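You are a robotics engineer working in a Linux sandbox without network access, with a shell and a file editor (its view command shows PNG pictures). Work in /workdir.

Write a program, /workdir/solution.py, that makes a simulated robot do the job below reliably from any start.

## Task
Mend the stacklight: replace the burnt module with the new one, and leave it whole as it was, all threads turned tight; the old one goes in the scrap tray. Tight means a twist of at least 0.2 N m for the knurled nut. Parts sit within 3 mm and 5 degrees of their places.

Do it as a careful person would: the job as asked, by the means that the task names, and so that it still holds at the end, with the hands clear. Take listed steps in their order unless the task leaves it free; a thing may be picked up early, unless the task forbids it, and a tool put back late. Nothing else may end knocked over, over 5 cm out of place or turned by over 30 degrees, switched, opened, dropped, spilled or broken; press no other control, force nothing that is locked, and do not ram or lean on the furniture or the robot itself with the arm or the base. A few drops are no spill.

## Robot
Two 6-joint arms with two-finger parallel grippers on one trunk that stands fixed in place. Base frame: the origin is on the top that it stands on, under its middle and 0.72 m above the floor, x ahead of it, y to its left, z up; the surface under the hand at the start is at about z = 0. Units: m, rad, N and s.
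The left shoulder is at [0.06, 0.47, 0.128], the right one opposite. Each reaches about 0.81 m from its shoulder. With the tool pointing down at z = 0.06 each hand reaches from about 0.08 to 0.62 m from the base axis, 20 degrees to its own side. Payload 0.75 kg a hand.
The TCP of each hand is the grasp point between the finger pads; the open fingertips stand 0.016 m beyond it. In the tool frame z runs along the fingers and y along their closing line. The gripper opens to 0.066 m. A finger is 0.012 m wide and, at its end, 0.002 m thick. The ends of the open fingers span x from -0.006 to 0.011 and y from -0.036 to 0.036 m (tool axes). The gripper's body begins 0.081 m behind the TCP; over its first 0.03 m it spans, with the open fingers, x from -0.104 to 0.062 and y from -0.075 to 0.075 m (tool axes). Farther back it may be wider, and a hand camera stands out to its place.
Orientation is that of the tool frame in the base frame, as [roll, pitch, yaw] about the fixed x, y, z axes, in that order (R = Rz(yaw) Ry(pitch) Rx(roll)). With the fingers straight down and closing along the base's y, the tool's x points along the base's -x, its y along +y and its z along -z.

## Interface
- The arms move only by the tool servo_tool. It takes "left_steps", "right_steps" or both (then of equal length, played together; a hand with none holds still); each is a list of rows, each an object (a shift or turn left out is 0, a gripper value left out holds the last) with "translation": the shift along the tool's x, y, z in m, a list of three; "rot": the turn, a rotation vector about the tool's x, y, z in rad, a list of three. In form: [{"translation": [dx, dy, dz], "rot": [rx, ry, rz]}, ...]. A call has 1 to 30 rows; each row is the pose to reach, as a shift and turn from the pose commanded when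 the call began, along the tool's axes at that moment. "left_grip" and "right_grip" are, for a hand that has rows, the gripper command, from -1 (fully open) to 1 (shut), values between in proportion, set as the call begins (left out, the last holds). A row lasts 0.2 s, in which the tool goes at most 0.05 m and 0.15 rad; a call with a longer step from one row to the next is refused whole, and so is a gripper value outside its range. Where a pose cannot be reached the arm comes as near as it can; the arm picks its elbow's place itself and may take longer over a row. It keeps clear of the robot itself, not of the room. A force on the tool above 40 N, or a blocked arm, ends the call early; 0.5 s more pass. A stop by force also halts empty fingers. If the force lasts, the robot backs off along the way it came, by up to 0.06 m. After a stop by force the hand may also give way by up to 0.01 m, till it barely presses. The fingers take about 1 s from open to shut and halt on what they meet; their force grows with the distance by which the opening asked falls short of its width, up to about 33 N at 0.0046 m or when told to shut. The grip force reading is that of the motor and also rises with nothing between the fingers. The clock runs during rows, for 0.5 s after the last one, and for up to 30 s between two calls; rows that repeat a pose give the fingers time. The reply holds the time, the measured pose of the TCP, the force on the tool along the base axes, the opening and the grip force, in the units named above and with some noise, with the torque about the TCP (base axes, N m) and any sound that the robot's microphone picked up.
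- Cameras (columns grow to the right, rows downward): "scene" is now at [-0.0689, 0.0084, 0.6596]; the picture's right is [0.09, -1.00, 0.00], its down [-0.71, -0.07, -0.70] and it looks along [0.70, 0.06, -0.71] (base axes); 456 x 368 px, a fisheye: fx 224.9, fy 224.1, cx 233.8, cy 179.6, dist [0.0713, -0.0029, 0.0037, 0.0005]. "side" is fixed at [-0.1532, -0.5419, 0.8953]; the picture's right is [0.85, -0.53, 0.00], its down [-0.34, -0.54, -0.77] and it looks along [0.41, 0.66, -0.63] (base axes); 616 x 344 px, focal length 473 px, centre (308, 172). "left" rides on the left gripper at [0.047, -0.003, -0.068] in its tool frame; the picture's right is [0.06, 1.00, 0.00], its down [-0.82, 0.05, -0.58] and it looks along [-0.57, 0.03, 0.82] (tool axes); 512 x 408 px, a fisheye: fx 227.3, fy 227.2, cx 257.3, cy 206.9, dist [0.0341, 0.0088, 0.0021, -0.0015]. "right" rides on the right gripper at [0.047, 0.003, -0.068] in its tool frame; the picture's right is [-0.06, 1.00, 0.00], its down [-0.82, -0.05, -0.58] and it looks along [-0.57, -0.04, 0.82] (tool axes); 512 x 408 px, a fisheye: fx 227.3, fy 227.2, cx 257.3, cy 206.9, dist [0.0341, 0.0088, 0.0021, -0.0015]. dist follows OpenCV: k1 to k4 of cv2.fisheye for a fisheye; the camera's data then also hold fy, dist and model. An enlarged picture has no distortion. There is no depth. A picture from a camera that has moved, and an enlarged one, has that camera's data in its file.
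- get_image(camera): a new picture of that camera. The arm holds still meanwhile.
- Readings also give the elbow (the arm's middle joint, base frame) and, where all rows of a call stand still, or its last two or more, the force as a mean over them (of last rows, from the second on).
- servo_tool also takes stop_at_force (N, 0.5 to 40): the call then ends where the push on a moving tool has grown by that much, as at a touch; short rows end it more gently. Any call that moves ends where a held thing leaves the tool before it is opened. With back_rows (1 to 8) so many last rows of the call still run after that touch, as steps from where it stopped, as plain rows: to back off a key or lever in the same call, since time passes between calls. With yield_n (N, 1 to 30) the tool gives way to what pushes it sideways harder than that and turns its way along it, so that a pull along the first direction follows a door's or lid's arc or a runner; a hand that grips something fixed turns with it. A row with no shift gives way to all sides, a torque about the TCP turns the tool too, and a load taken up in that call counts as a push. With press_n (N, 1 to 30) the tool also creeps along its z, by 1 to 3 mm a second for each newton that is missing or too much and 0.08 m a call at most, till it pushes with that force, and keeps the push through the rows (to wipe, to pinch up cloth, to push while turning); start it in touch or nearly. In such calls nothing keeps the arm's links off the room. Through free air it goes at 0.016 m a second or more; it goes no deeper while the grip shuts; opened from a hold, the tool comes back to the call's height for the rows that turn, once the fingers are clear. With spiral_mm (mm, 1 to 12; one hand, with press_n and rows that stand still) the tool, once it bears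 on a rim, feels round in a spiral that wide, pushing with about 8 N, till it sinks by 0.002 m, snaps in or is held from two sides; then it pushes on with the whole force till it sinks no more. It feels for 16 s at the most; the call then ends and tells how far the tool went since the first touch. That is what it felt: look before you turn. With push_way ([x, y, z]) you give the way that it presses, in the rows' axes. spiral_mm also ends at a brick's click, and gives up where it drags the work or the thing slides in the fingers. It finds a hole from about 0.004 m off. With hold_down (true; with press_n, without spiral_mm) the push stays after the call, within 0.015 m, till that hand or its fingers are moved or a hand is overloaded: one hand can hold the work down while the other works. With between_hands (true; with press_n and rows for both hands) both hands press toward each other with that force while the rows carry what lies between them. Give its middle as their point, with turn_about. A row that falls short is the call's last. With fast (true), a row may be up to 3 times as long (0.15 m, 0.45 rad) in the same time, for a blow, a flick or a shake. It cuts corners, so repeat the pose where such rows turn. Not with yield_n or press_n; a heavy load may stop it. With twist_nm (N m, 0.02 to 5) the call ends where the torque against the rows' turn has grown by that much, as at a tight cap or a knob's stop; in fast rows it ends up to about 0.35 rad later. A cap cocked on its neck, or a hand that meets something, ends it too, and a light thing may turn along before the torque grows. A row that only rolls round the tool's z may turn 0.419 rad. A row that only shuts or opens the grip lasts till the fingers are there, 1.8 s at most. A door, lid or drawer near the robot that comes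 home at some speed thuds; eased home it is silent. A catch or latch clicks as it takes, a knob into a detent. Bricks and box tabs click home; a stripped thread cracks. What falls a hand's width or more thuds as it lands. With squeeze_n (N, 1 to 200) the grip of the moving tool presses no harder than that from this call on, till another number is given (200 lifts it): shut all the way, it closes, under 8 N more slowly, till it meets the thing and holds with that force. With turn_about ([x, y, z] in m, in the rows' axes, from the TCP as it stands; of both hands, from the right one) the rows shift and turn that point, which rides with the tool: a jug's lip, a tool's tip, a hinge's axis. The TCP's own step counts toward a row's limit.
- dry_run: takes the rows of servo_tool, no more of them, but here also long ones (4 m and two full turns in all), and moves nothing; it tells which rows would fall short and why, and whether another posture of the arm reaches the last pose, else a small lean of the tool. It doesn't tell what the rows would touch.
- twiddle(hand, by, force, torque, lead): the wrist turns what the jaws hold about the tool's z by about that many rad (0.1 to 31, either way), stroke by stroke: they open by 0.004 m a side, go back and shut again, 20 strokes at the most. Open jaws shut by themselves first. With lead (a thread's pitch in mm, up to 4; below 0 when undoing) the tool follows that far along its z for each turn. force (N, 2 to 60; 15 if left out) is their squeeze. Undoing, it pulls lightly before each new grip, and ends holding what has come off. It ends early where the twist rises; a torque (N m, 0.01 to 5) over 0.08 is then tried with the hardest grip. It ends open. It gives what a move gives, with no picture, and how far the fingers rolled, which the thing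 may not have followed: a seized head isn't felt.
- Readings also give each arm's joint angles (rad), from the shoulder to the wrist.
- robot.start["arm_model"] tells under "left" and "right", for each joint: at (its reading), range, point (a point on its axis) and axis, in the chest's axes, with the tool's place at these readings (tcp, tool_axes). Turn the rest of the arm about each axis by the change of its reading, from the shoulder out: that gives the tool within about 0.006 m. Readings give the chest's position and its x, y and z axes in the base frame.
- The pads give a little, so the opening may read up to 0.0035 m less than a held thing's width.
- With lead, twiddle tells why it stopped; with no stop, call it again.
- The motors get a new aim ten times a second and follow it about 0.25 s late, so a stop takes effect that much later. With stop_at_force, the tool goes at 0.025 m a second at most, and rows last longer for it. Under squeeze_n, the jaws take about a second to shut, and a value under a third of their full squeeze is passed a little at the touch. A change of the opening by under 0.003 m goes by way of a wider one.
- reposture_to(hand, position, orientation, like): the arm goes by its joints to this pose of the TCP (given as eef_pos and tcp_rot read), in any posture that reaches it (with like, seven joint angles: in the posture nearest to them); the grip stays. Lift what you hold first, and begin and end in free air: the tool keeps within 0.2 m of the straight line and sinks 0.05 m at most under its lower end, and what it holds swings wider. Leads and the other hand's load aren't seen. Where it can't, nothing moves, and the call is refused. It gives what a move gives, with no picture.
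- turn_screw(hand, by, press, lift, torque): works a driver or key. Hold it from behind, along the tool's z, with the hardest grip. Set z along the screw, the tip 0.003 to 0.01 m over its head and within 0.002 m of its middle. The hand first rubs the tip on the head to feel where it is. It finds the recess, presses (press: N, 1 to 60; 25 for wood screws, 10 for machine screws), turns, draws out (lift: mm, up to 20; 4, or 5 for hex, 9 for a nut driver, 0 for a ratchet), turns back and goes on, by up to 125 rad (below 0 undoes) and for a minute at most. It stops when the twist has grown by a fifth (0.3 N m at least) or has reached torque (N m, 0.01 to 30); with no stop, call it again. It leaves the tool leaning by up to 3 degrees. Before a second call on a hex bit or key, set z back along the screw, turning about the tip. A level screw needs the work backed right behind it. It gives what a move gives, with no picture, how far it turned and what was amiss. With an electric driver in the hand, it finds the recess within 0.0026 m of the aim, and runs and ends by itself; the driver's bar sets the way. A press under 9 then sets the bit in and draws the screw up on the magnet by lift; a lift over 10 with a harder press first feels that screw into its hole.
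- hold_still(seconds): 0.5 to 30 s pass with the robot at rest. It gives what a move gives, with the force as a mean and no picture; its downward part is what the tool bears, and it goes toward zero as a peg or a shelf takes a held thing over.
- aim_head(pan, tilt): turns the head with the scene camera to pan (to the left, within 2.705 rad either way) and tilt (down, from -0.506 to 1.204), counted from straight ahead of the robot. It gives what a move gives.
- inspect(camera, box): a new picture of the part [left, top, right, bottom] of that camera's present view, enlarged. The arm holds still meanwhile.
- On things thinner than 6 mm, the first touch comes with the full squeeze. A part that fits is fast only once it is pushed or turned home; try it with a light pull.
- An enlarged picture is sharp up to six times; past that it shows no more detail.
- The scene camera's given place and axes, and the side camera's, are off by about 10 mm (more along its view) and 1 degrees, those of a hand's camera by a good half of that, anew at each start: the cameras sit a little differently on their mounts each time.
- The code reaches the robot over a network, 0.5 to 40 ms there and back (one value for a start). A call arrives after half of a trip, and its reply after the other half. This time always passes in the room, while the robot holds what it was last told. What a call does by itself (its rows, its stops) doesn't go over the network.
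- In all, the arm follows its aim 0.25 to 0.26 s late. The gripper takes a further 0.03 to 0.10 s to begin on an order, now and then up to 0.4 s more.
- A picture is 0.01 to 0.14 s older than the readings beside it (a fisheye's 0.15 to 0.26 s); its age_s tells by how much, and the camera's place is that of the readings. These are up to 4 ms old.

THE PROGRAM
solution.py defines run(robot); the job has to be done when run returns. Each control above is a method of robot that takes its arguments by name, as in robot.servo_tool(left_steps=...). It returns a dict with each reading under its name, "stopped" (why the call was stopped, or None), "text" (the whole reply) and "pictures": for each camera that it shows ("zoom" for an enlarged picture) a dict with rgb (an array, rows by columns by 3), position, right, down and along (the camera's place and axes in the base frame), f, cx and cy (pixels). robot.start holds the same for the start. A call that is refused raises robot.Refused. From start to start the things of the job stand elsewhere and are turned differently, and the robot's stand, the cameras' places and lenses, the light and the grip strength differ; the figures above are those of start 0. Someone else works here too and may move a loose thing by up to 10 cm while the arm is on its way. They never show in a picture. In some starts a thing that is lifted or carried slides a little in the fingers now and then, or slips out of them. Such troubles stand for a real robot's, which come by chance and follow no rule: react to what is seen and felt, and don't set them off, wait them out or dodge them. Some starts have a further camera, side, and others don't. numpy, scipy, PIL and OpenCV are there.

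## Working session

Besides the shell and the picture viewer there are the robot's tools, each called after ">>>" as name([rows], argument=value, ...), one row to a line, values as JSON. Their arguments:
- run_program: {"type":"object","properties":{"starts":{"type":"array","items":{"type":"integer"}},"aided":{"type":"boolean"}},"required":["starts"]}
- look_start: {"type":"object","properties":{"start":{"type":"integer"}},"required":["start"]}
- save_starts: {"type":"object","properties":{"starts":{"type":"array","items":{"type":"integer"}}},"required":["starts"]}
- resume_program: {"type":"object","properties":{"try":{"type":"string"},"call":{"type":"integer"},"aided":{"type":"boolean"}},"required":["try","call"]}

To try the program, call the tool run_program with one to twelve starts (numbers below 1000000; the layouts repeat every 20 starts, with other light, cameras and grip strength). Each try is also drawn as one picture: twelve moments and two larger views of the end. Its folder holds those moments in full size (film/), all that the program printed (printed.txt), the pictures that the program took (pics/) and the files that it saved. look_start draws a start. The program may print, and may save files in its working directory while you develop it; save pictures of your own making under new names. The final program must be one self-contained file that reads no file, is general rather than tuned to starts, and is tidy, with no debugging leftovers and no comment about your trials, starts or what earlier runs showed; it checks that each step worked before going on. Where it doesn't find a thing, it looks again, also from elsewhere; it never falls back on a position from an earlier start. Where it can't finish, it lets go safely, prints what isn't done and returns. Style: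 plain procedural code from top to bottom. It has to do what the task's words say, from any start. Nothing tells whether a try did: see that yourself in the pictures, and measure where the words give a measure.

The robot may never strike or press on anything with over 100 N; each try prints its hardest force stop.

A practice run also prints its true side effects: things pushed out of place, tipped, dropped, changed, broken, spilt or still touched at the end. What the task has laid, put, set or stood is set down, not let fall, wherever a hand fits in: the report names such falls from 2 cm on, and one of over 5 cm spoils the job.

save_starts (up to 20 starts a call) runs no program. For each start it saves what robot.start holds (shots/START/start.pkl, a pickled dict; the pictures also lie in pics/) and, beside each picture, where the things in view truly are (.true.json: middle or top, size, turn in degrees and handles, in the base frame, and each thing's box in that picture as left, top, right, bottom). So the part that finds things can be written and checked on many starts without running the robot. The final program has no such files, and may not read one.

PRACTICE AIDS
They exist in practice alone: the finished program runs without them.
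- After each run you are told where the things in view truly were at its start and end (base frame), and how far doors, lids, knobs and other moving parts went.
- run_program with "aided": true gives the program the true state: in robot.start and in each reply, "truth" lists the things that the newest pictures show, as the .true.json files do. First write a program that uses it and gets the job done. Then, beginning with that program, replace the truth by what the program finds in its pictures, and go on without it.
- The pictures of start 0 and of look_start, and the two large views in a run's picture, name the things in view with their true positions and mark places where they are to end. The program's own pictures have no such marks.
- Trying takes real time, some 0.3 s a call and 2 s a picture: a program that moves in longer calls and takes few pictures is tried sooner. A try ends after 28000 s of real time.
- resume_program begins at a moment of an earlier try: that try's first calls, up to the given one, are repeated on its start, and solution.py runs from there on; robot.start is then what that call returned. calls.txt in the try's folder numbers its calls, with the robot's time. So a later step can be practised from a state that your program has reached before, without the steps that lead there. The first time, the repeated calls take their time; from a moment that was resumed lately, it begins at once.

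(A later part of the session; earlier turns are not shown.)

View /workdir/dev/m.png

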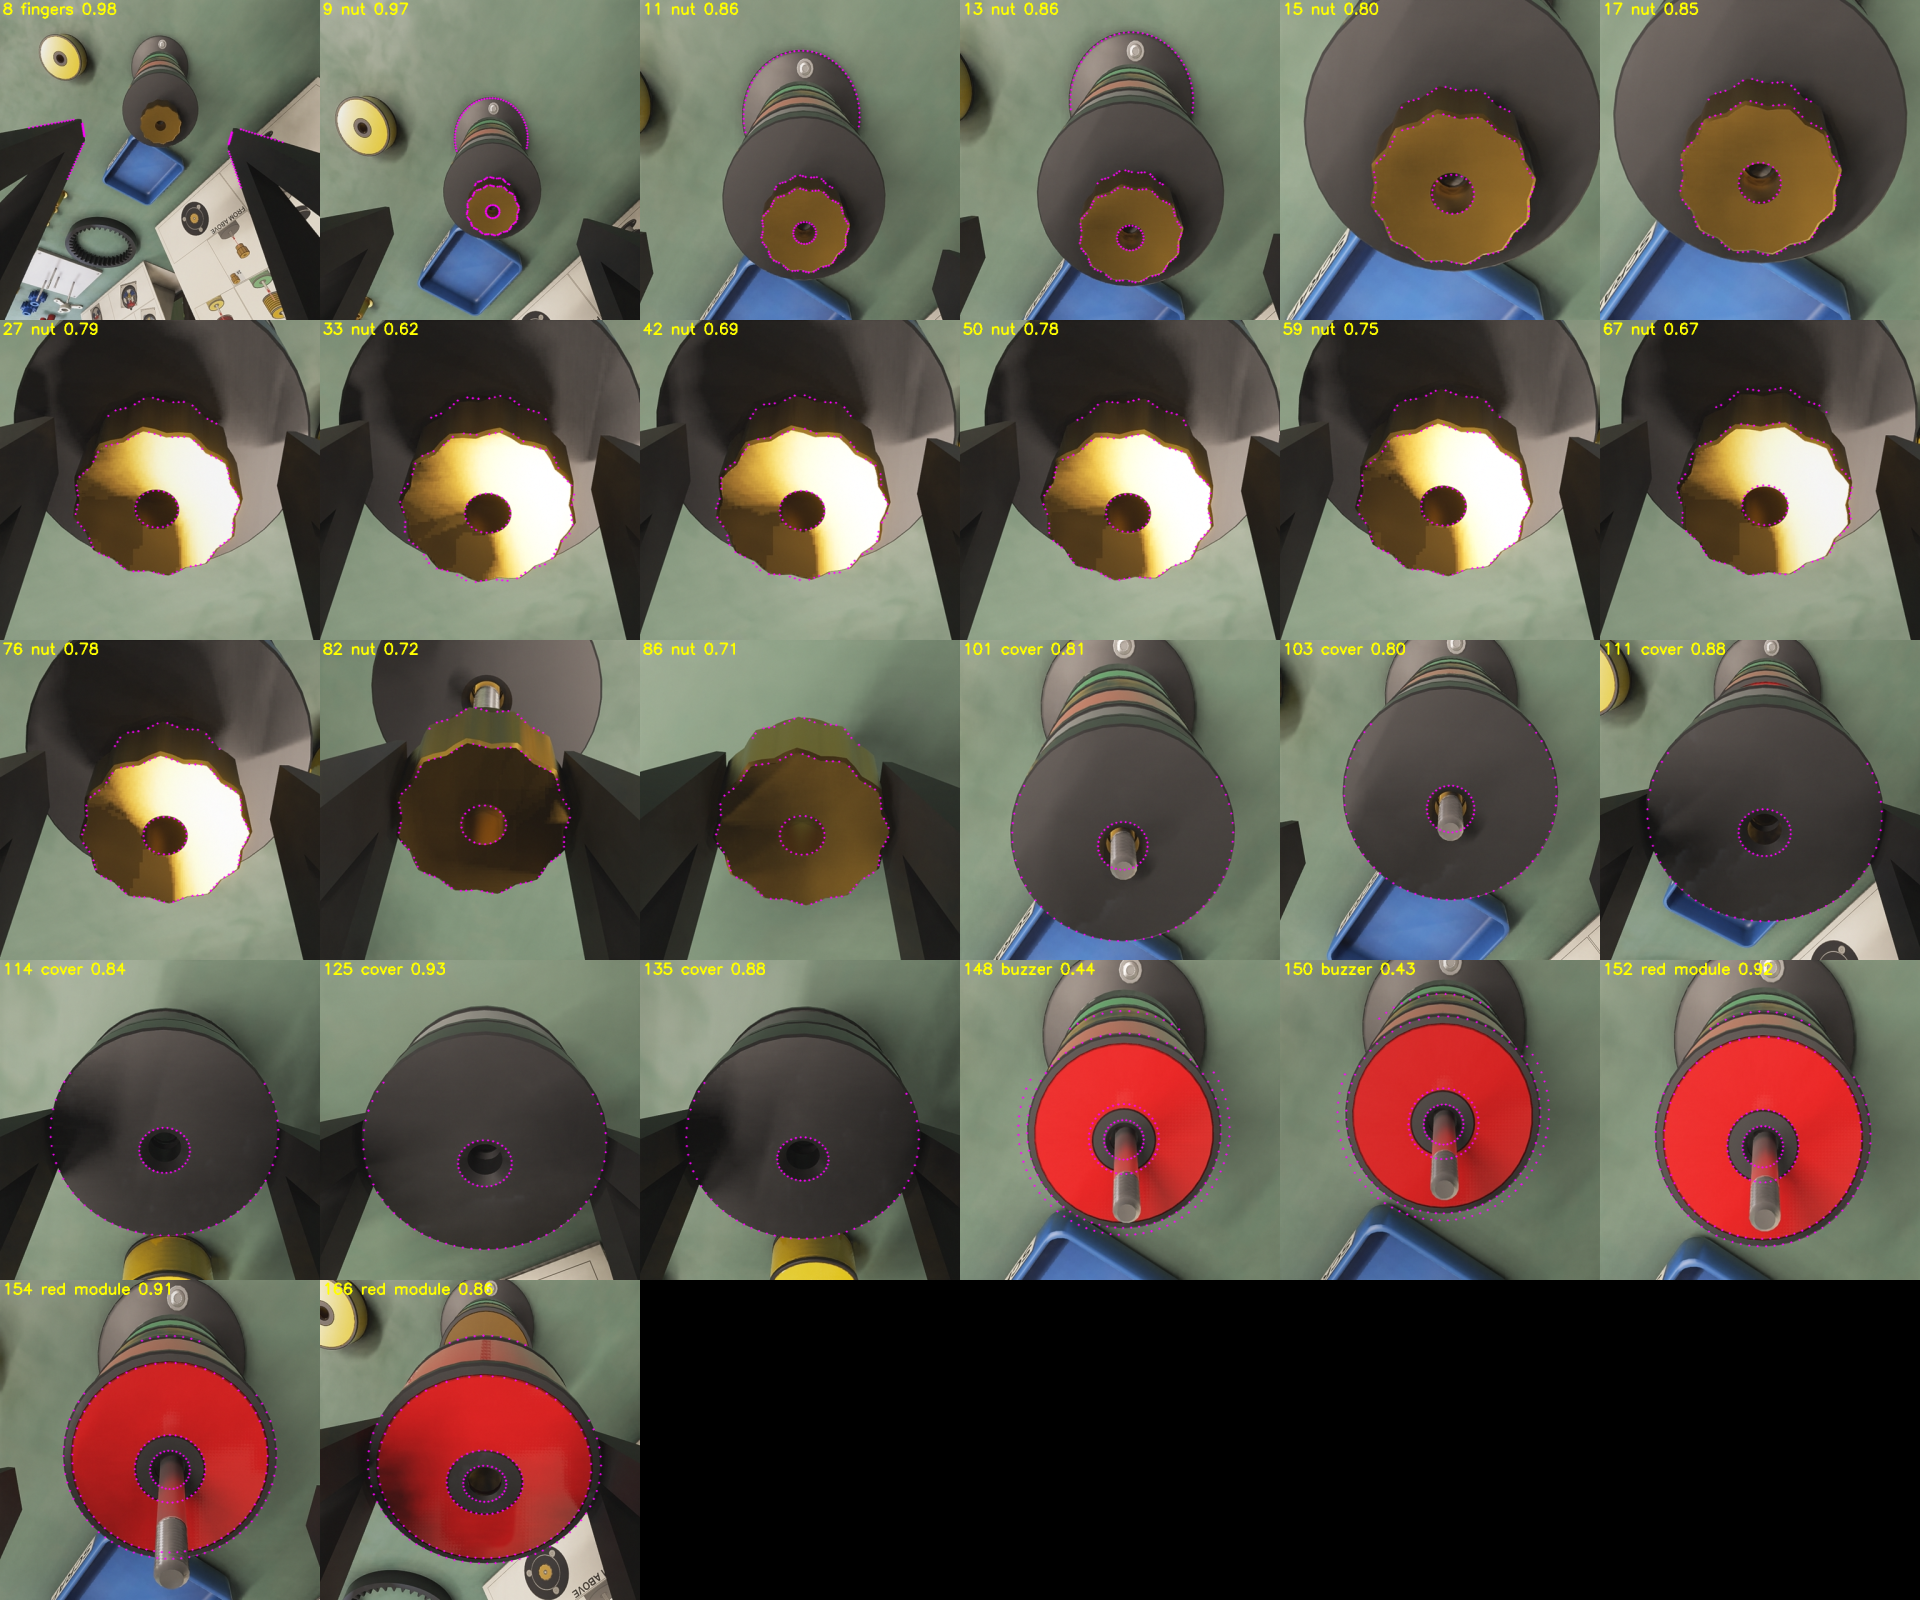

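```bash
cd /workdir && wc src.py && sed -n 1,420p src.py
```

```text
 1188  6909 54421 src.py
"""Mend the stacklight: strip it down to the burnt module, scrap that, fit the new one and rebuild it.

Units are m, rad, N and s. A pose is a pair (position, axes). A part's pose is that of the middle of its top face.
"""
from types import SimpleNamespace as Record

import cv2
import numpy as np
from scipy.ndimage import maximum_filter
from scipy.optimize import least_squares
from scipy.spatial.transform import Rotation

UP = np.array([0.0, 0.0, 1.0])
HANDS = ("left", "right")

# The product. Rings are the circular edges that the cameras fit: (radius, height below the top face).
RADIUS = 0.027
FLANGE = (0.042, 0.003)
ROD_TOP = 0.215
PITCH = 0.001
MODULE_RINGS = [(0.0248, 0), (0.009, 0), (0.0051, 0), (RADIUS, 0), (RADIUS, 0.032)]
PARTS = {
    "nut": dict(top=0.221, height=0.022, radius=0.013, depth=0.014, colour="brass", rings=[(0.0033, 0)]),
    "cover": dict(top=0.199, height=0.011, radius=RADIUS, depth=0.0075, colour="dark",
                  rings=[(RADIUS, 0), (0.0061, 0)]),
    "buzzer": dict(top=0.188, height=0.022, radius=RADIUS, depth=0.016, colour="grey",
                   rings=[(0.0248, 0), (0.009, 0), (0.0051, 0), (RADIUS, 0), (RADIUS, 0.022)]),
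    "red module": dict(top=0.166, height=0.032, radius=RADIUS, depth=0.020, colour="red", rings=MODULE_RINGS),
    "burnt module": dict(top=0.134, height=0.032, radius=RADIUS, depth=0.012, colour="brass", rings=MODULE_RINGS),
    "new module": dict(top=0.134, height=0.032, radius=RADIUS, depth=0.012, colour="yellow", rings=MODULE_RINGS),
    "green module": dict(top=0.102, height=0.032, radius=RADIUS, depth=0.012, colour="green", rings=MODULE_RINGS),
}
TRAY_FLOOR = 0.004
TIGHT = 0.36

# The hand, in its tool frame. Boxes are (x from, x to, |y| from, |y| to, z from, z to).
TIP = 0.016
TIP_X = (-0.0017, 0.0083)
OPENING = 0.0663
HAND_BOXES = np.array([
    (-0.006, 0.011, 0.033, 0.040, 0.004, TIP),
    (-0.015, 0.016, 0.033, 0.052, -0.020, 0.004),
    (-0.035, 0.030, 0.033, 0.075, -0.081, -0.020),
    (0.025, 0.070, -0.025, 0.025, -0.081, -0.058),
    (-0.104, 0.062, -0.075, 0.075, -0.111, -0.081),
    (-0.110, 0.065, -0.085, 0.085, -0.160, -0.111),
])
FOREARM_RADIUS = 0.04

# The top-down map of the bench.
CELL = 0.003
GRID = np.stack(np.meshgrid(np.arange(-0.1, 0.7, CELL), np.arange(-0.6, 0.6, CELL), [0.0], indexing="ij"), -1)[:, :, 0]


class GiveUp(Exception):
    """The job cannot be finished."""


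class Setback(Exception):
    """A step failed in a way that a fresh look and a new attempt may put right."""


# ---------------------------------------------------------------- geometry

def unit(v):
    return v / np.maximum(np.linalg.norm(v, axis=-1, keepdims=True), 1e-12)


def turn(vector):
    return Rotation.from_rotvec(vector).as_matrix()


def turn_vector(axes):
    return Rotation.from_matrix(axes).as_rotvec()


def swing(a, b):
    """The least turn that takes the direction a to the direction b."""
    return turn(unit(np.cross(a, b)) * np.arctan2(np.linalg.norm(np.cross(a, b)), a @ b))


def facing(yaw, lean):
    """Tool axes with the fingers down, their tips leaning out towards the heading yaw."""
    return turn(yaw * UP) @ turn([0, -lean, 0]) @ np.diag([-1.0, 1.0, -1.0])


def heading(v):
    return np.arctan2(v[1], v[0])


def apart(a, b):
    """The level distance between points."""
    return np.linalg.norm((a - b)[..., :2], axis=-1)


def circle(count):
    angles = np.linspace(0, 2 * np.pi, count, endpoint=False)
    return np.c_[np.cos(angles), np.sin(angles), np.zeros(count)]


def between(a, b, shares):
    """Poses on the straight way from pose a to pose b."""
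    whole = turn_vector(b[1] @ a[1].T)
    return [(a[0] + s * (b[0] - a[0]), turn(s * whole) @ a[1]) for s in shares]


def steps_between(a, b, shift, angle):
    """How many steps of at most that shift and angle lead from pose a to pose b."""
    turned = np.linalg.norm(turn_vector(b[1] @ a[1].T))
    return int(np.ceil(max(np.linalg.norm(b[0] - a[0]) / shift, turned / angle, 1)))


# ---------------------------------------------------------------- fitting outlines to a picture

def as_picture(data):
    return Record(rgb=data["rgb"], position=np.array(data["position"], float),
                  axes=np.array([data["right"], data["down"], data["along"]], float).T,
                  focal=np.array([data["f"], data.get("fy", data["f"])]), middle=np.array([data["cx"], data["cy"]]),
                  dist=data["dist"] if data.get("model") == "fisheye" else None,
                  tones=cv2.GaussianBlur(16 * np.sqrt(data["rgb"].astype(np.float32)), (0, 0), 1.0))


def pixels(picture, points):
    """Where points show in a picture, as (column, row) of its array."""
    seen = (points - picture.position) @ picture.axes
    if picture.dist is None:
        scale = 1 / np.maximum(seen[..., 2], 1e-3)
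    else:
        off = np.maximum(np.linalg.norm(seen[..., :2], axis=-1), 1e-9)
        angle = np.minimum(np.arctan2(off, seen[..., 2]), 1.6)
        scale = angle * (1 + sum(k * angle ** (2 * i + 2) for i, k in enumerate(picture.dist))) / off
    return picture.middle - 0.5 + picture.focal * seen[..., :2] * scale[..., None]


def sample(image, where):
    where = where.astype(np.float32)
    return cv2.remap(image, where[..., 0], where[..., 1], cv2.INTER_LINEAR)


def in_view(picture, where):
    return np.all((where > 3) & (where < np.array(picture.rgb.shape[1::-1]) - 4), axis=-1)


def edge_lines(picture, points, tangents):
    """The pixels of points on an outline, and the outline's normals there."""
    where = pixels(picture, points)
    along = unit(pixels(picture, points + 1e-4 * tangents) - where)
    return where, np.c_[along[:, 1], -along[:, 0]]


def finger_outline():
    """Points and tangents on the edges of the open fingertips, in the tool frame."""
    points, tangents = [], []
    for side in (-1, 1):
        far, near = (np.array([x, side * OPENING / 2, TIP]) for x in TIP_X)
        for corner, way, length in ((far, [1, 0, 0], 0.008), (far, [-0.37, 0.104 * side, -1], 0.02),
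                                    (near + [0, 0.0018 * side, 0], [0.19, 0.46 * side, -1], 0.02)):
            points.append(corner + np.outer(np.linspace(0.002, length, 14), way))
            tangents.append(np.tile(way, (14, 1)))
    return np.vstack(points), np.vstack(tangents)


def ring_outline(rings, eye):
    """Points and tangents on those arcs of a round part's rings that show clearly from eye, in the part's frame."""
    points, tangents = [], []
    for radius, below in rings:
        out = circle(int(72 * np.sqrt(radius / RADIUS)))
        ring = radius * out - below * UP
        sight = eye - ring
        if below > 0:
            level = sight[:, :2]
            share = np.clip(-(ring[:, :2] * level).sum(1) / (level ** 2).sum(1), 0.002, below / (eye[2] + below))
            clear = np.linalg.norm(ring[:, :2] + share[:, None] * level, axis=1) > min(radius, RADIUS + 0.001) + 2e-5
        else:
            clear = (radius < RADIUS) | ((sight * out).sum(1) < 0)
        points.append(ring[clear])
        tangents.append(np.cross(UP, out[clear]))
    return np.vstack(points), np.vstack(tangents)


def knurl_outline(eye):
    """Points and tangents on the nut's twelve-pointed top edge and on the near side of its knurl's lower edge."""
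    corners = circle(24) * np.tile([0.013, 0.012], 12)[:, None]
    sides = np.roll(corners, -1, axis=0) - corners
    points = np.vstack([corners + share * sides for share in (0.25, 0.5, 0.75)])
    tangents = np.tile(unit(sides), (3, 1))
    near = unit(points) @ unit(eye * [1, 1, 0]) > 0.7
    return np.vstack([points, points[near] - 0.014 * UP]), np.vstack([tangents, tangents[near]])


def part_outline(part, eye, more_rings=()):
    pieces = [ring_outline(part.rings + list(more_rings), eye)]
    if part.name == "nut":
        pieces.append(knurl_outline(eye))
    return tuple(np.vstack(piece) for piece in zip(*pieces))


def best_shifts(picture, points, tangents, span, step):
    """The few shifts within span that lay an outline best on the picture's edges, each with its score."""
    down, right = np.gradient(picture.tones, axis=(0, 1))
    xx, yy, xy = (right * right).sum(2), (down * down).sum(2), (right * down).sum(2)
    strength = np.sqrt(xx + yy) + 1e-3
    field = np.dstack([xx - yy, 2 * xy]) / (strength * (strength + 5))[..., None]
    blur = 0.6 * step * picture.focal[0] / np.linalg.norm(points.mean(0) - picture.position)
    field = cv2.GaussianBlur(field, (0, 0), max(blur, 0.7))
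    ticks = [d * np.arange(-np.ceil(s / d), np.ceil(s / d) + 1) for s, d in zip(span, (step, step, 1.5 * step))]
    shifts = np.stack(np.meshgrid(*ticks, indexing="ij"), -1)
    nx, ny = edge_lines(picture, points, tangents)[1].T
    wanted = np.c_[nx * nx - ny * ny, 2 * nx * ny]
    score = np.array([(sample(field, pixels(picture, layer.reshape(-1, 1, 3) + points)) * wanted).sum((1, 2))
                      for layer in shifts]).reshape(shifts.shape[:3])
    peaks = score == maximum_filter(score, 3)
    return sorted(zip(score[peaks], shifts[peaks]), key=lambda peak: -peak[0])[:4]


def snap_to_edges(picture, outline, pose, tilt):
    """Refines a pose, which may tilt by about that much. Gives it and the share of the outline that lies on edges."""
    centre, axes = pose
    for reach in (7, 4, 2.5, 2):
        points, tangents = outline((picture.position - centre) @ axes)
        where, normals = edge_lines(picture, centre + points @ axes.T, tangents @ axes.T)
        shown = in_view(picture, where)
        if shown.sum() < 20:
            return (centre, axes), 0.0
        points, where, normals = points[shown], where[shown], normals[shown]
        offsets = np.arange(-reach - 1.5, reach + 1.6, 0.5)
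        profile = sample(picture.tones, where[:, None] + offsets[:, None] * normals[:, None])
        slope = np.linalg.norm(profile[:, 4:] - profile[:, :-4], axis=2) / 2
        before, at, after, offsets = slope[:, :-2], slope[:, 1:-1], slope[:, 2:], offsets[3:-3]
        crests = (at >= before) & (at >= after)
        best = np.argmax(crests * np.sqrt(np.minimum(at, 12)) * np.exp(-(offsets / reach) ** 2), axis=1)
        before, at, after = (values[np.arange(len(best)), best] for values in (before, at, after))
        fine = 0.25 * np.clip((before - after) / np.minimum(before - 2 * at + after, -1e-6), -1, 1)
        edges = where + (offsets[best] + fine)[:, None] * normals
        weight = np.clip((at - 1) / 3, 0, 1) * crests.any(1)

        def misses(change):
            moved = centre + change[:3] + points @ (turn(change[3:]) @ axes).T
            return ((pixels(picture, moved) - edges) * normals).sum(1)

        def costs(change):
            tilted = turn(change[3:]) @ axes[:, 2] - pose[1][:, 2]
            return np.r_[weight * misses(change), change[:3] / 0.01, change[3:] / 0.1, tilted / tilt]

        change = least_squares(costs, np.zeros(6), loss="cauchy", f_scale=max(0.5, reach / 5),
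                               x_scale=[1e-3] * 3 + [1e-2] * 3, max_nfev=12).x
        support = float(np.sum(weight * (np.abs(misses(change)) < 1.3)) / len(shown))
        centre, axes = centre + change[:3], turn(change[3:]) @ axes
    return (centre, axes), support


def fit_outline(picture, outline, pose, span, tilt, spins=(0.0,)):
    """The pose within span of the given one at which an outline fits the picture best, and how well (0 to 1)."""
    starts = []
    for spin in spins:
        centre, axes = pose[0], pose[1] @ turn(spin * UP)
        points, tangents = outline((picture.position - centre) @ axes)
        step = np.clip(span[0] / 10, 0.001, 0.002)
        starts += [(score, (centre + shift, axes))
                   for score, shift in best_shifts(picture, centre + points @ axes.T, tangents @ axes.T, span, step)]
    starts.sort(key=lambda start: -start[0])
    return max((snap_to_edges(picture, outline, start, tilt) for _, start in starts[:4]), key=lambda fit: fit[1])


# ---------------------------------------------------------------- reading the bench by its colours

def colour_masks(picture):
    """Masks of the colours that matter, with the light's cast taken from the pale green mat."""
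    logs = np.log(cv2.GaussianBlur(picture.rgb.astype(np.float32), (0, 0), 0.7) + 8)
    tints = np.dstack([logs[..., 0] - logs[..., 1], logs[..., 2] - logs[..., 1], logs.max(2)])
    bench = sample(tints, pixels(picture, GRID[50:170:3, 70:330:3])).reshape(-1, 3)
    pale = bench[(bench[:, 0] < -0.04) & (bench[:, 0] > -0.3) & (bench[:, 1] < 0) & (bench[:, 2] > 4)]
    cast = np.median(pale, axis=0) if len(pale) > 50 else np.array([-0.12, -0.18, 5.05])
    red, blue, light = (tints - cast - [0.16, 0.16, 0]).transpose(2, 0, 1)
    mat = (abs(red + 0.17) < 0.1) & (abs(blue + 0.16) < 0.15) & (light > -1)
    plain = ~mat & (abs(red) < 0.2) & (abs(blue + 0.05) < 0.25)
    masks = dict(mat=mat, white=plain & (light > 0.1), dark=plain & (light < -0.35), grey=plain & (light < 0.3),
                 red=(red > 0.6) & (blue > -0.5), green=(red < -0.45) & (blue < -0.2), blue=(blue > 0.2) & (red < -0.2),
                 yellow=(blue < -0.6) & (abs(red - 0.03) < 0.15) & (light > -0.1),
                 brass=(blue < -0.45) & (red > 0.13) & (red < 0.6) & (light < 0.25))
    return {name: mask.astype(np.float32) for name, mask in masks.items()}


def top_view(picture, mask, height):
    """A mask as a map of the bench, for things that stand that high."""
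    return sample(mask, pixels(picture, GRID + height * UP))


def mean_around(chart, inner, outer):
    """For each cell of a map, its mean over a ring about that cell."""
    ticks = CELL * np.arange(-int(outer / CELL), int(outer / CELL) + 1)
    radii = np.hypot(*np.meshgrid(ticks, ticks))
    kernel = ((radii >= inner) & (radii <= outer)).astype(np.float32)
    return cv2.filter2D(chart, -1, kernel / kernel.sum())


def best_cell(score):
    cell = np.unravel_index(np.argmax(score), score.shape)
    return GRID[cell].copy(), score[cell]


def spot_stacklight(picture):
    """The foot of the column that shows red above green, or None."""
    masks = colour_masks(picture)
    wall = GRID + 0.8 * RADIUS * unit((picture.position - GRID) * [1, 1, 0])
    bands = [mean_around(sample(masks[colour], pixels(picture, wall + height * UP)), 0, 0.018)
             for colour, height in (("red", 0.150), ("green", 0.086))]
    foot, score = best_cell(bands[0] * bands[1])
    return foot if score > 0.08 else None


def spot_tray(picture):
    """The middle of the blue tray's floor, or None where it doesn't show whole."""
    blue = top_view(picture, colour_masks(picture)["blue"], 0.02) > 0.5
    blue = cv2.morphologyEx(blue.astype(np.uint8), cv2.MORPH_OPEN, np.ones((3, 3), np.uint8))
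    for contour in cv2.findContours(blue, cv2.RETR_EXTERNAL, cv2.CHAIN_APPROX_NONE)[0]:
        (column, row), sides, _ = cv2.minAreaRect(contour)
        if min(sides) * CELL > 0.095 and max(sides) * CELL < 0.15 and cv2.contourArea(contour) * CELL ** 2 > 0.008:
            return GRID[0, 0] + [row * CELL, column * CELL, TRAY_FLOOR]
    return None


def leaflet_points(picture):
    """Points on the sloping white boards that stand behind the work."""
    white = top_view(picture, colour_masks(picture)["white"], 0) * (GRID[..., 0] > 0.25)
    white = cv2.morphologyEx((white > 0.5).astype(np.uint8), cv2.MORPH_OPEN, np.ones((5, 5), np.uint8))
    front = np.where(white.any(0), GRID[white.argmax(0), 0, 0], 1.0)
    front = -maximum_filter(-front, 15)
    return np.array([[x + 0.73 * z, y, z] for x, y in zip(front[::6], GRID[0, ::6, 1])
                     for z in np.arange(0, 0.28, 0.027)])


def hide_stacklight(picture, foot, mask):
    """A mask without what the stacklight covers."""
    column = np.vstack([foot + (RADIUS + 0.006) * circle(16) + z * UP for z in (0.0, 0.23)])
    return cv2.fillConvexPoly(mask.copy(), cv2.convexHull(np.round(pixels(picture, column)).astype(np.int32)), 0)


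def spot_part(job, picture, part):
    """The likeliest places of a loose part, best first."""
    masks = colour_masks(picture)
    own = top_view(picture, hide_stacklight(picture, job.foot, masks[part.colour]), 0.75 * part.height)
    mat = top_view(picture, masks["mat"], 0.75 * part.height)
    ground = np.maximum(mat, top_view(picture, masks["blue"], 0.75 * part.height))
    inner, outer = part.radius + 0.008, part.radius + 0.02
    score = mean_around(own - 0.5 * mat, 0, part.radius) - mean_around(own, inner, outer)
    score[mean_around(ground, inner, outer) < 0.15] = 0
    for other in job.parts.values():
        if other is not part and other.place in ("bench", "tray"):
            score[apart(GRID, other.pose[0]) < other.radius + 0.005] *= 0.3
    score *= np.exp(-(apart(GRID, part.pose[0]) / 0.45) ** 2)
    places = []
    while len(places) < 3:
        place, value = best_cell(score)
        if value < 0.12:
            break
        places.append(place + part.height * UP)
        score[apart(GRID, place) < 0.045] = 0
    return places


# ---------------------------------------------------------------- the arms' reach and their room

def describe_arm(start, hand):
    model = start["arm_model"][hand]
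    shoulder, elbow, wrist, tcp = (np.array(p) for p in (*(model["point"][i] for i in (1, 3, 5)), model["tcp"]))
    position, axes = read_pose(start, hand)
    camera = as_picture(start["pictures"][hand])
    return Record(name=hand, shoulder=shoulder + start["chest position"], upper=np.linalg.norm(elbow - shoulder),
                  fore=np.linalg.norm(wrist - elbow), length=np.linalg.norm(tcp - wrist),
                  bend_limit=model["range"][5][1] - 0.04, roll_limit=model["range"][6][1] - 0.25,
                  home=(shoulder * [1, 1, 0] + [0.24, 0, 0.33], facing(0, 0)), aim=(position, axes), camera=camera,
                  mount=((camera.position - position) @ axes, axes.T @ camera.axes), camera_error=None, held=None)


def posture(arm, pose):
    """The wrist's place, the elbow's place and the wrist's roll for a tool pose, or None where it is out of reach."""
    position, axes = pose
    wrist = position - arm.length * axes[:, 2]
    line = wrist - arm.shoulder
    stretch = np.linalg.norm(line)
    if stretch > arm.upper + arm.fore - 0.012 or apart(wrist, arm.shoulder) < 0.13:
        return None
    along = (stretch ** 2 + arm.upper ** 2 - arm.fore ** 2) / (2 * stretch)
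    rise = unit(np.cross(line, np.cross(UP, line)))
    elbow = arm.shoulder + along * line / stretch + np.sqrt(arm.upper ** 2 - along ** 2) * rise
    forearm = unit(wrist - elbow)
    hinge = unit(np.cross(forearm, axes[:, 2]))
    roll = np.arctan2(-hinge @ axes[:, 0], hinge @ axes[:, 1])
    if not 0.4 < np.arccos(forearm @ axes[:, 2]) < arm.bend_limit or abs(roll) > arm.roll_limit:
        return None
    return Record(wrist=wrist, elbow=elbow, roll=roll)


def tall_things(job, whole=False):
    """Points on all that an arm could run into: the stacklight as it now stands, the leaflets and the robot's trunk."""
    standing = [part.top for part in job.parts.values() if part.place == "stack" and part.radius == RADIUS]
    top = PARTS["cover"]["top"] if whole else max(standing)
    points = [job.foot + RADIUS * circle(14) + z * UP for z in np.arange(top, 0.03, -0.015)]
    rod = 0.013 if whole or job.parts["nut"].place == "stack" else 0.003
    points += [job.foot + rod * circle(6) + z * UP for z in np.arange(0.221, top - 0.01, -0.01)]
    points += [0.03 * circle(10) + z * UP for z in np.arange(0, 0.6, 0.03)]
    for arm in job.arms.values():
        points += [arm.shoulder * [1, 1, 0] + 0.09 * circle(20) + z * UP for z in (0.03, 0.08, 0.13)]
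    return np.vstack(points + [job.leaflet])


def room(arm, pose, things):
    """How far the hand, its load and the forearm stay from the nearest of these points; -1 out of reach."""
    joints = posture(arm, pose)
    if joints is None:
        return -1.0
    position, axes = pose
    local = (things - position) @ axes
    local = local[np.linalg.norm(local, axis=1) < 0.3]
    gaps = [0.1]
    if len(local):
        folded = np.c_[local[:, 0], abs(local[:, 1]), local[:, 2]][:, None]
        outside = np.maximum(np.maximum(HAND_BOXES[:, ::2] - folded, folded - HAND_BOXES[:, 1::2]), 0)
        gaps.append(np.linalg.norm(outside, axis=2).min())
```

```bash
cd /workdir && sed -n 420,820p src.py
```

```text
        gaps.append(np.linalg.norm(outside, axis=2).min())
    if len(local) and arm.held is not None:
        centre, part_axes = arm.held.in_hand
        inside = (local - centre) @ part_axes
        above = np.maximum(np.maximum(inside[:, 2], -arm.held.height - inside[:, 2]), 0)
        gaps.append(np.hypot(np.maximum(np.hypot(inside[:, 0], inside[:, 1]) - arm.held.radius, 0), above).min())
    line = joints.elbow - joints.wrist
    share = np.clip((things - joints.wrist) @ line / (line @ line), -0.05, 1)
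    gaps.append(np.linalg.norm(things - joints.wrist - share[:, None] * line, axis=1).min() - FOREARM_RADIUS)
    return min(gaps)


def plan_route(job, arm, goal):
    """The corners of a short way from the arm's pose to goal that keeps clear of things, or None."""
    things = tall_things(job)
    start = arm.aim
    margin = min(0.022, 0.8 * max(room(arm, goal, things), 0.004), 0.8 * max(room(arm, start, things), 0.004))
    halfway = (start[0] + goal[0]) / 2
    inward = unit((arm.shoulder - halfway) * [1, 1, 0])
    routes = []
    for first in (0, 0.06, 0.12, 0.18, 0.23):
        for last in (0, 0.06, 0.12, 0.18, 0.23):
            a, b = (start[0] + first * UP, start[1]), (goal[0] + last * UP, goal[1])
            routes.append([start, a, b, goal])
            for pull, lean in ((0, 0), (0, 0.3), (0.08, 0), (0.16, 0), (-0.08, 0.3)):
                for height in ((a[0][2] + b[0][2]) / 2, max(a[0][2], b[0][2])):
                    middle = (halfway * [1, 1, 0] + height * UP + pull * inward, facing(heading(-inward), lean))
                    routes.append([start, a, middle, b, goal])
    routes.sort(key=lambda route: 0.03 * len(route) + sum(np.linalg.norm(a[0] - b[0]) for a, b in zip(route, route[1:])))
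    known = {}

    def is_clear(a, b):
        key = b"".join(array.tobytes() for array in (*a, *b))
        if key not in known:
            count = steps_between(a, b, 0.015, 0.1)
            known[key] = all(room(arm, pose, things) >= margin
                             for pose in between(a, b, np.arange(count, 0, -1) / count))
        return known[key]

    for route in routes:
        legs = [(a, b) for a, b in zip(route, route[1:]) if np.linalg.norm(a[0] - b[0]) + abs(a[1] - b[1]).sum() > 0]
        if all(is_clear(a, b) for a, b in legs):
            return [b for _, b in legs]
    return None


# ---------------------------------------------------------------- moving

def read_pose(reading, hand):
    return np.array(reading[hand + "_eef_pos"]), Rotation.from_euler("xyz", reading[hand + "_tcp_rot"]).as_matrix()


def tool_pose(job, arm):
    return read_pose(job.reading, arm.name)


def grip_width(job, arm):
    return job.reading[arm.name + "_grip_width"]


def play(job, arm, poses, **options):
    """Sends the arm through these poses, one a row. False where the robot stopped short."""
    for first in range(0, len(poses), 30):
        position, axes = arm.aim
        batch = poses[first:first + 30]
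        rows = [{"translation": ((p - position) @ axes).tolist(), "rot": turn_vector(axes.T @ a).tolist()}
                for p, a in batch]
        job.reading = job.robot.servo_tool(**{arm.name + "_steps": rows}, **options)
        arm.aim = tool_pose(job, arm) if job.reading["stopped"] else batch[-1]
        if arm.held is not None and grip_width(job, arm) < 2 * arm.held.radius - 0.008:
            raise Setback(f"the {arm.held.name} left the fingers")
        if job.reading["stopped"]:
            return False
    return True


def glide(job, arm, corners, speed=0.04):
    """Moves through poses in straight lines, easing in and out of each."""
    poses, start = [], arm.aim
    for corner in corners:
        count = steps_between(start, corner, speed / 1.5, 0.09)
        shares = np.arange(1, count + 1) / count
        poses += between(start, corner, shares ** 2 * (3 - 2 * shares))
        start = corner
    if not play(job, arm, poses):
        raise Setback(f"the {arm.name} arm was stopped on its way")


def shift(job, arm, change, speed=0.02):
    glide(job, arm, [(arm.aim[0] + change, arm.aim[1])], speed)


def close_in(job, arm, goal):
    """A short move to a pose, which makes up for how far the tool now trails its aim."""
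    position, axes = tool_pose(job, arm)
    glide(job, arm, [(arm.aim[0] + goal[0] - position, goal[1] @ axes.T @ arm.aim[1])], 0.02)


def travel(job, arm, goal):
    """Takes a hand to a pose in free air, after the other one has made way."""
    for other in job.arms.values():
        if other is not arm and np.linalg.norm(other.aim[0] - other.home[0]) > 0.05:
            follow_route(job, other, other.home)
    follow_route(job, arm, goal)


def follow_route(job, arm, goal):
    route = plan_route(job, arm, goal)
    if route is None:
        raise Setback(f"the {arm.name} arm has no clear way")
    glide(job, arm, route)


def set_fingers(job, arm, width, lift=0.0):
    """Opens the fingers to a width, or shuts them with 0."""
    if width > 0:
        arm.held = None
    command = float(np.clip(1 - width / 0.033, -1, 1))
    play(job, arm, [(arm.aim[0] + lift * UP, arm.aim[1])], **{arm.name + "_grip": command})


def slack(arm):
    """About how far the aim can run ahead of the tool before the joints' friction gives way."""
    return 0.002 + 0.011 * apart(arm.aim[0], arm.shoulder)


def lower(job, arm, point, goal, axis, step=0.003, steer=0.8):
    """Lowers a point of the tool frame along axis to goal in short steps, steering it on to that line.

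    Gives how far the aim has run ahead where something bears the hand first, and 0 where the point got there.
    """
    lead, moving = 0.0, False
    position, axes = tool_pose(job, arm)
    for _ in range(60):
        off = position + axes @ point - goal
        height = off @ axis
        if height < 0.0006:
            return 0.0
        drop = min(step, max(height, 0.001))
        sideways = np.clip(steer * (height * axis - off), -0.003, 0.003)
        if not play(job, arm, [(arm.aim[0] - drop * axis + sideways, arm.aim[1])]):
            return 1e-4
        position, axes = tool_pose(job, arm)
        sunk = height - (position + axes @ point - goal) @ axis
        lead = max(lead + drop - sunk, 0.0)
        if sunk > 0.7 * drop:
            lead, moving = 0.0, True
        if lead > slack(arm) * (1 if moving else 2):
            return lead
    raise Setback(f"the {arm.name} hand does not come down")


# ---------------------------------------------------------------- looking

def survey(job):
    """A picture of the bench from the head, set right by where the hand found the stacklight."""
    picture = as_picture(job.robot.inspect(camera="scene", box=job.scene_box)["pictures"]["zoom"])
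    picture.position += job.scene_error
    return picture


def hand_picture(job, arm, points=None):
    """The hand camera's whole picture, or an enlarged one of these points, with the tool's pose at that moment."""
    if points is None:
        picture = as_picture(job.robot.get_image(camera=arm.name)["pictures"][arm.name])
    else:
        position, axes = tool_pose(job, arm)
        arm.camera.position, arm.camera.axes = position + axes @ arm.mount[0], axes @ arm.mount[1]
        where = pixels(arm.camera, points + (0 if arm.camera_error is None else axes @ arm.camera_error))
        half = np.clip(np.ptp(where, axis=0).max() / 2 + 6, 45, 135)
        size = np.array(arm.camera.rgb.shape[1::-1])
        middle = np.clip((where.min(0) + where.max(0)) / 2, half, size - half)
        box = [int(edge) for edge in (*(middle - half), *(middle + half))]
        picture = as_picture(job.robot.inspect(camera=arm.name, box=box)["pictures"]["zoom"])
    axes = picture.axes @ arm.mount[1].T
    picture.tool = (picture.position - axes @ arm.mount[0], axes)
    if arm.camera_error is not None:
        picture.position -= axes @ arm.camera_error
    return picture


def calibrate_camera(job, arm):
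    """Learns how far the hand's camera sits off its given place from where it shows the open fingertips."""
    points, tangents = finger_outline()
    for roll in (0, 0.4, -0.8, 0):
        if roll:
            glide(job, arm, [(arm.aim[0], arm.aim[1] @ turn(roll * UP))])
        position, axes = tool_pose(job, arm)
        picture = hand_picture(job, arm, position + (points * [2, 1.15, 1]) @ axes.T)
        (centre, _), support = fit_outline(picture, lambda eye: (points, tangents), picture.tool, (0.018,) * 3, 1e-4)
        if support > 0.7:
            arm.camera_error = (centre - picture.tool[0]) @ picture.tool[1]
            return
    raise GiveUp(f"the {arm.name} camera does not show its fingertips")


def look_at(job, arm, part, guess, span, tilt, more_rings=()):
    """Measures a part's pose with the hand's camera, within span (level, up) of guess. None where it isn't there."""
    centre, axes = guess
    rim = [centre + ((radius + span[0]) * circle(12) - below * UP) @ axes.T + rise * UP for rise in (-span[1], span[1])
           for radius, below in [(part.radius, 0), (part.radius, part.height), *more_rings]]
    picture = hand_picture(job, arm, np.vstack(rim))
    spins = np.radians([0, 7.5, 15, 22.5]) if part.name == "nut" else (0.0,)
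    pose, support = fit_outline(picture, lambda eye: part_outline(part, eye, more_rings), guess,
                                (span[0], span[0], span[1]), tilt, spins)
    if support < 0.5:
        return None
    position, axes = picture.tool
    part.in_hand = ((pose[0] - position) @ axes, axes.T @ pose[1])
    return pose


def look_in_hand(job, arm):
    """Measures anew how the held part sits between the fingers."""
    part = arm.held
    position, axes = tool_pose(job, arm)
    centre, part_axes = part.in_hand
    guess = (position + axes @ (centre * [1, 0, 1]), axes @ part_axes)
    for span, tilt in (((0.004, 0.005), 0.03), ((0.01, 0.014), 0.15)):
        if look_at(job, arm, part, guess, span, tilt):
            return
    raise Setback(f"the {part.name} does not show properly in the hand")


def on_rod(job, height):
    """The point of the rod at that height above the bench."""
    return job.nut_home + (height - PARTS["nut"]["top"]) * job.upright[:, 2]


def over_stack(job):
    """The working hand's pose for looking down on the stacklight."""
    return on_rod(job, 0.256), job.work


def look_on_stack(job, part, span=(0.004, 0.004)):
    """Measures a part that ought to be the topmost on the stacklight."""
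    return look_at(job, job.worker, part, (on_rod(job, part.top), job.upright), span, 0.003)


def choose_worker(job):
    """The arm, heading and least lean with which a hand can work all along the rod."""
    others = tall_things(job)
    others = others[apart(others, job.foot) > 0.04]
    for lean in np.radians([0, 15, 20, 25, 30, 35]):
        for arm in sorted(job.arms.values(), key=lambda arm: apart(arm.shoulder, job.foot)):
            yaw = np.radians(30) * np.round(heading(job.foot - arm.shoulder) / np.radians(30))
            tests = [(job.foot + z * UP, facing(yaw + spin, lean))
                     for z, spin in ((0.28, 0), (0.13, 0), (0.235, -0.9), (0.235, 0.9))]
            if all(room(arm, pose, others) > 0.01 for pose in tests):
                return arm, yaw, lean
    raise GiveUp("the stacklight is out of reach")


def find_stacklight(job):
    """Finds the stacklight from the head, then measures its rod and its upright with the working hand's camera."""
    for arm in job.arms.values():
        glide(job, arm, [(arm.home[0] * [1, 1, 0] + arm.aim[0][2] * UP, arm.home[1]), arm.home])
    for pan in (0.1, 0.6, -0.5):
        job.robot.aim_head(pan=pan, tilt=1.0)
        picture = as_picture(job.robot.get_image(camera="scene")["pictures"]["scene"])
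        job.foot = spot_stacklight(picture)
        if job.foot is not None:
            break
    else:
        raise GiveUp("the stacklight is nowhere to be seen")
    job.leaflet = leaflet_points(picture)
    job.robot.aim_head(pan=float(0.6 * heading(job.foot)), tilt=1.05)
    rows, columns = picture.rgb.shape[:2]
    job.scene_box = [columns // 2 - 150, rows // 2 - 150, columns // 2 + 150, rows // 2 + 150]
    seen_at = spot_stacklight(survey(job))
    seen_at = job.foot if seen_at is None else seen_at

    arm, job.yaw, job.lean = choose_worker(job)
    job.worker, job.work, job.upright = arm, facing(job.yaw, job.lean), np.eye(3)
    nut = job.parts["nut"]
    job.nut_home = job.foot + nut.top * UP
    travel(job, arm, (on_rod(job, 0.275), job.work))
    calibrate_camera(job, arm)
    below = [(RADIUS, nut.top - PARTS["cover"]["top"]), (FLANGE[0], nut.top - FLANGE[1])]
    for span, height in (((0.04, 0.015), 0.256), ((0.008, 0.008), 0.245), ((0.004, 0.004), None)):
        pose = None
        for _ in range(3):
            pose = pose or look_at(job, arm, nut, (job.nut_home, job.upright), span, 0.1, below[1:])
        if pose is None:
            raise GiveUp("the hand's camera does not show the stacklight's nut")
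        job.nut_home, job.upright = pose[0], swing(UP, pose[1][:, 2])
        job.work = job.upright @ facing(job.yaw, job.lean)
        if height:
            close_in(job, arm, (on_rod(job, height), job.work))
    job.foot = job.nut_home * [1, 1, 0]
    job.scene_error = job.foot - seen_at
    job.leaflet += job.scene_error
    job.parts["new module"].pose = (job.foot, np.eye(3))


def vantage_pictures(job):
    """Pictures of the bench: from the head, then from the empty working hand turned several ways, then the head again."""
    yield survey(job)
    arm = job.worker
    for spin in (0, 0.8, -0.8):
        pose = (on_rod(job, 0.27), turn(spin * UP) @ job.work)
        if arm.held is None and posture(arm, pose):
            travel(job, arm, pose)
            yield hand_picture(job, arm)
    travel(job, arm, arm.home)
    yield survey(job)


# ---------------------------------------------------------------- gripping and setting down

def pad_point(part):
    """The point of the tool frame that lies on a gripped part's axis. The nut's axis is the wrist's own."""
    return np.array([0.0 if part.name == "nut" else 0.002, 0.0, TIP - part.depth / 2])


def grip_pose(part, pose, axes):
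    """The tool pose with these axes at which the fingertips reach the part's grip depth below its top."""
    centre, upright = pose[0], pose[1][:, 2]
    lowest = min(axes @ (np.array([x, 0, TIP]) - pad_point(part)) @ upright for x in TIP_X)
    return centre - (part.depth + lowest) * upright - axes @ pad_point(part), axes


def above(pose, height):
    return pose[0] + height * UP, pose[1]


def foot_in_hand(part):
    """The middle of a held part's underside, in the tool frame."""
    centre, axes = part.in_hand
    return centre - part.height * axes[:, 2]


def holding_pose(part, foot, upright, axes):
    """The tool pose near these axes that has the held part stand along upright with its underside at foot."""
    axes = swing(axes @ part.in_hand[1][:, 2], upright) @ axes
    return foot - axes @ foot_in_hand(part), axes


def reach_around(job, arm, part, axes, tilt):
    """From above a part, brings the open fingers down on both sides of it."""
    close_in(job, arm, above(grip_pose(part, part.pose, axes), part.depth + 0.009))
    pose = look_at(job, arm, part, part.pose, (0.005, 0.005), tilt)
    if pose is None:
        raise Setback(f"the {part.name} is no longer under the hand")
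    part.pose = pose
    goal = grip_pose(part, pose, axes)[0] + axes @ pad_point(part)
    if lower(job, arm, pad_point(part), goal, pose[1][:, 2], 0.004):
        position, now = tool_pose(job, arm)
        if (position + now @ pad_point(part) - goal)[2] > 0.003:
            raise Setback(f"the fingers met something on the way to the {part.name}")


def take_hold(job, arm, part):
    """Shuts the fingers on the part between them."""
    position, axes = tool_pose(job, arm)
    part.in_hand = ((part.pose[0] - position) @ axes * [1, 0, 1], axes.T @ part.pose[1])
    set_fingers(job, arm, 0)
    if not -0.006 < grip_width(job, arm) - 2 * part.radius < 0.003:
        raise Setback(f"the fingers did not close on the {part.name}")
    arm.held = part


def let_go(job, arm, lead, height):
    """Opens the fingers, takes the push off the arm and rises."""
    set_fingers(job, arm, OPENING, lead)
    shift(job, arm, height * UP)


def bench_upright(job, arm, place):
    """The true upright as this arm reads it over a place: its reading error turns with it about the shoulder."""
    if arm is not job.worker:
        return UP
    return turn((heading(place - arm.shoulder) - heading(job.foot - arm.shoulder)) * UP) @ job.upright[:, 2]


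def set_down_pose(job, arm, part, place, others=()):
    """A tool pose, clear of things, that stands the held part on place and that these other arms can reach too."""
    things = tall_things(job, whole=True)
    for other in others:
        axes = facing(heading(place - other.shoulder), job.lean)
        if min(room(other, (place + z * UP, axes), things) for z in (0.02, 0.12)) < 0.03:
            return None
    for spin in (0, 0.5, -0.5, 1.0, -1.0, 1.6, -1.6, 2.2, -2.2, 2.7, -2.7):
        axes = facing(heading(place - arm.shoulder) + spin, part.lean)
        pose = holding_pose(part, place, bench_upright(job, arm, place), axes)
        if min(room(arm, above(pose, z), things) for z in (0, 0.04, 0.08)) > (0.03 if others else 0.012):
            return pose
    return None


def stand_on(job, arm, part, place, pose):
    """From above place, lowers the held part until it stands there, and lets go."""
    look_in_hand(job, arm)
    upright = bench_upright(job, arm, place)
    pose = holding_pose(part, place, upright, pose[1])
    close_in(job, arm, above(pose, 0.018))
    lead = lower(job, arm, foot_in_hand(part), place - 0.02 * UP, upright, steer=0.3)
    position, axes = tool_pose(job, arm)
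    foot = position + axes @ foot_in_hand(part)
    if not lead or foot[2] > place[2] + 0.014:
        shift(job, arm, 0.06 * UP)
```

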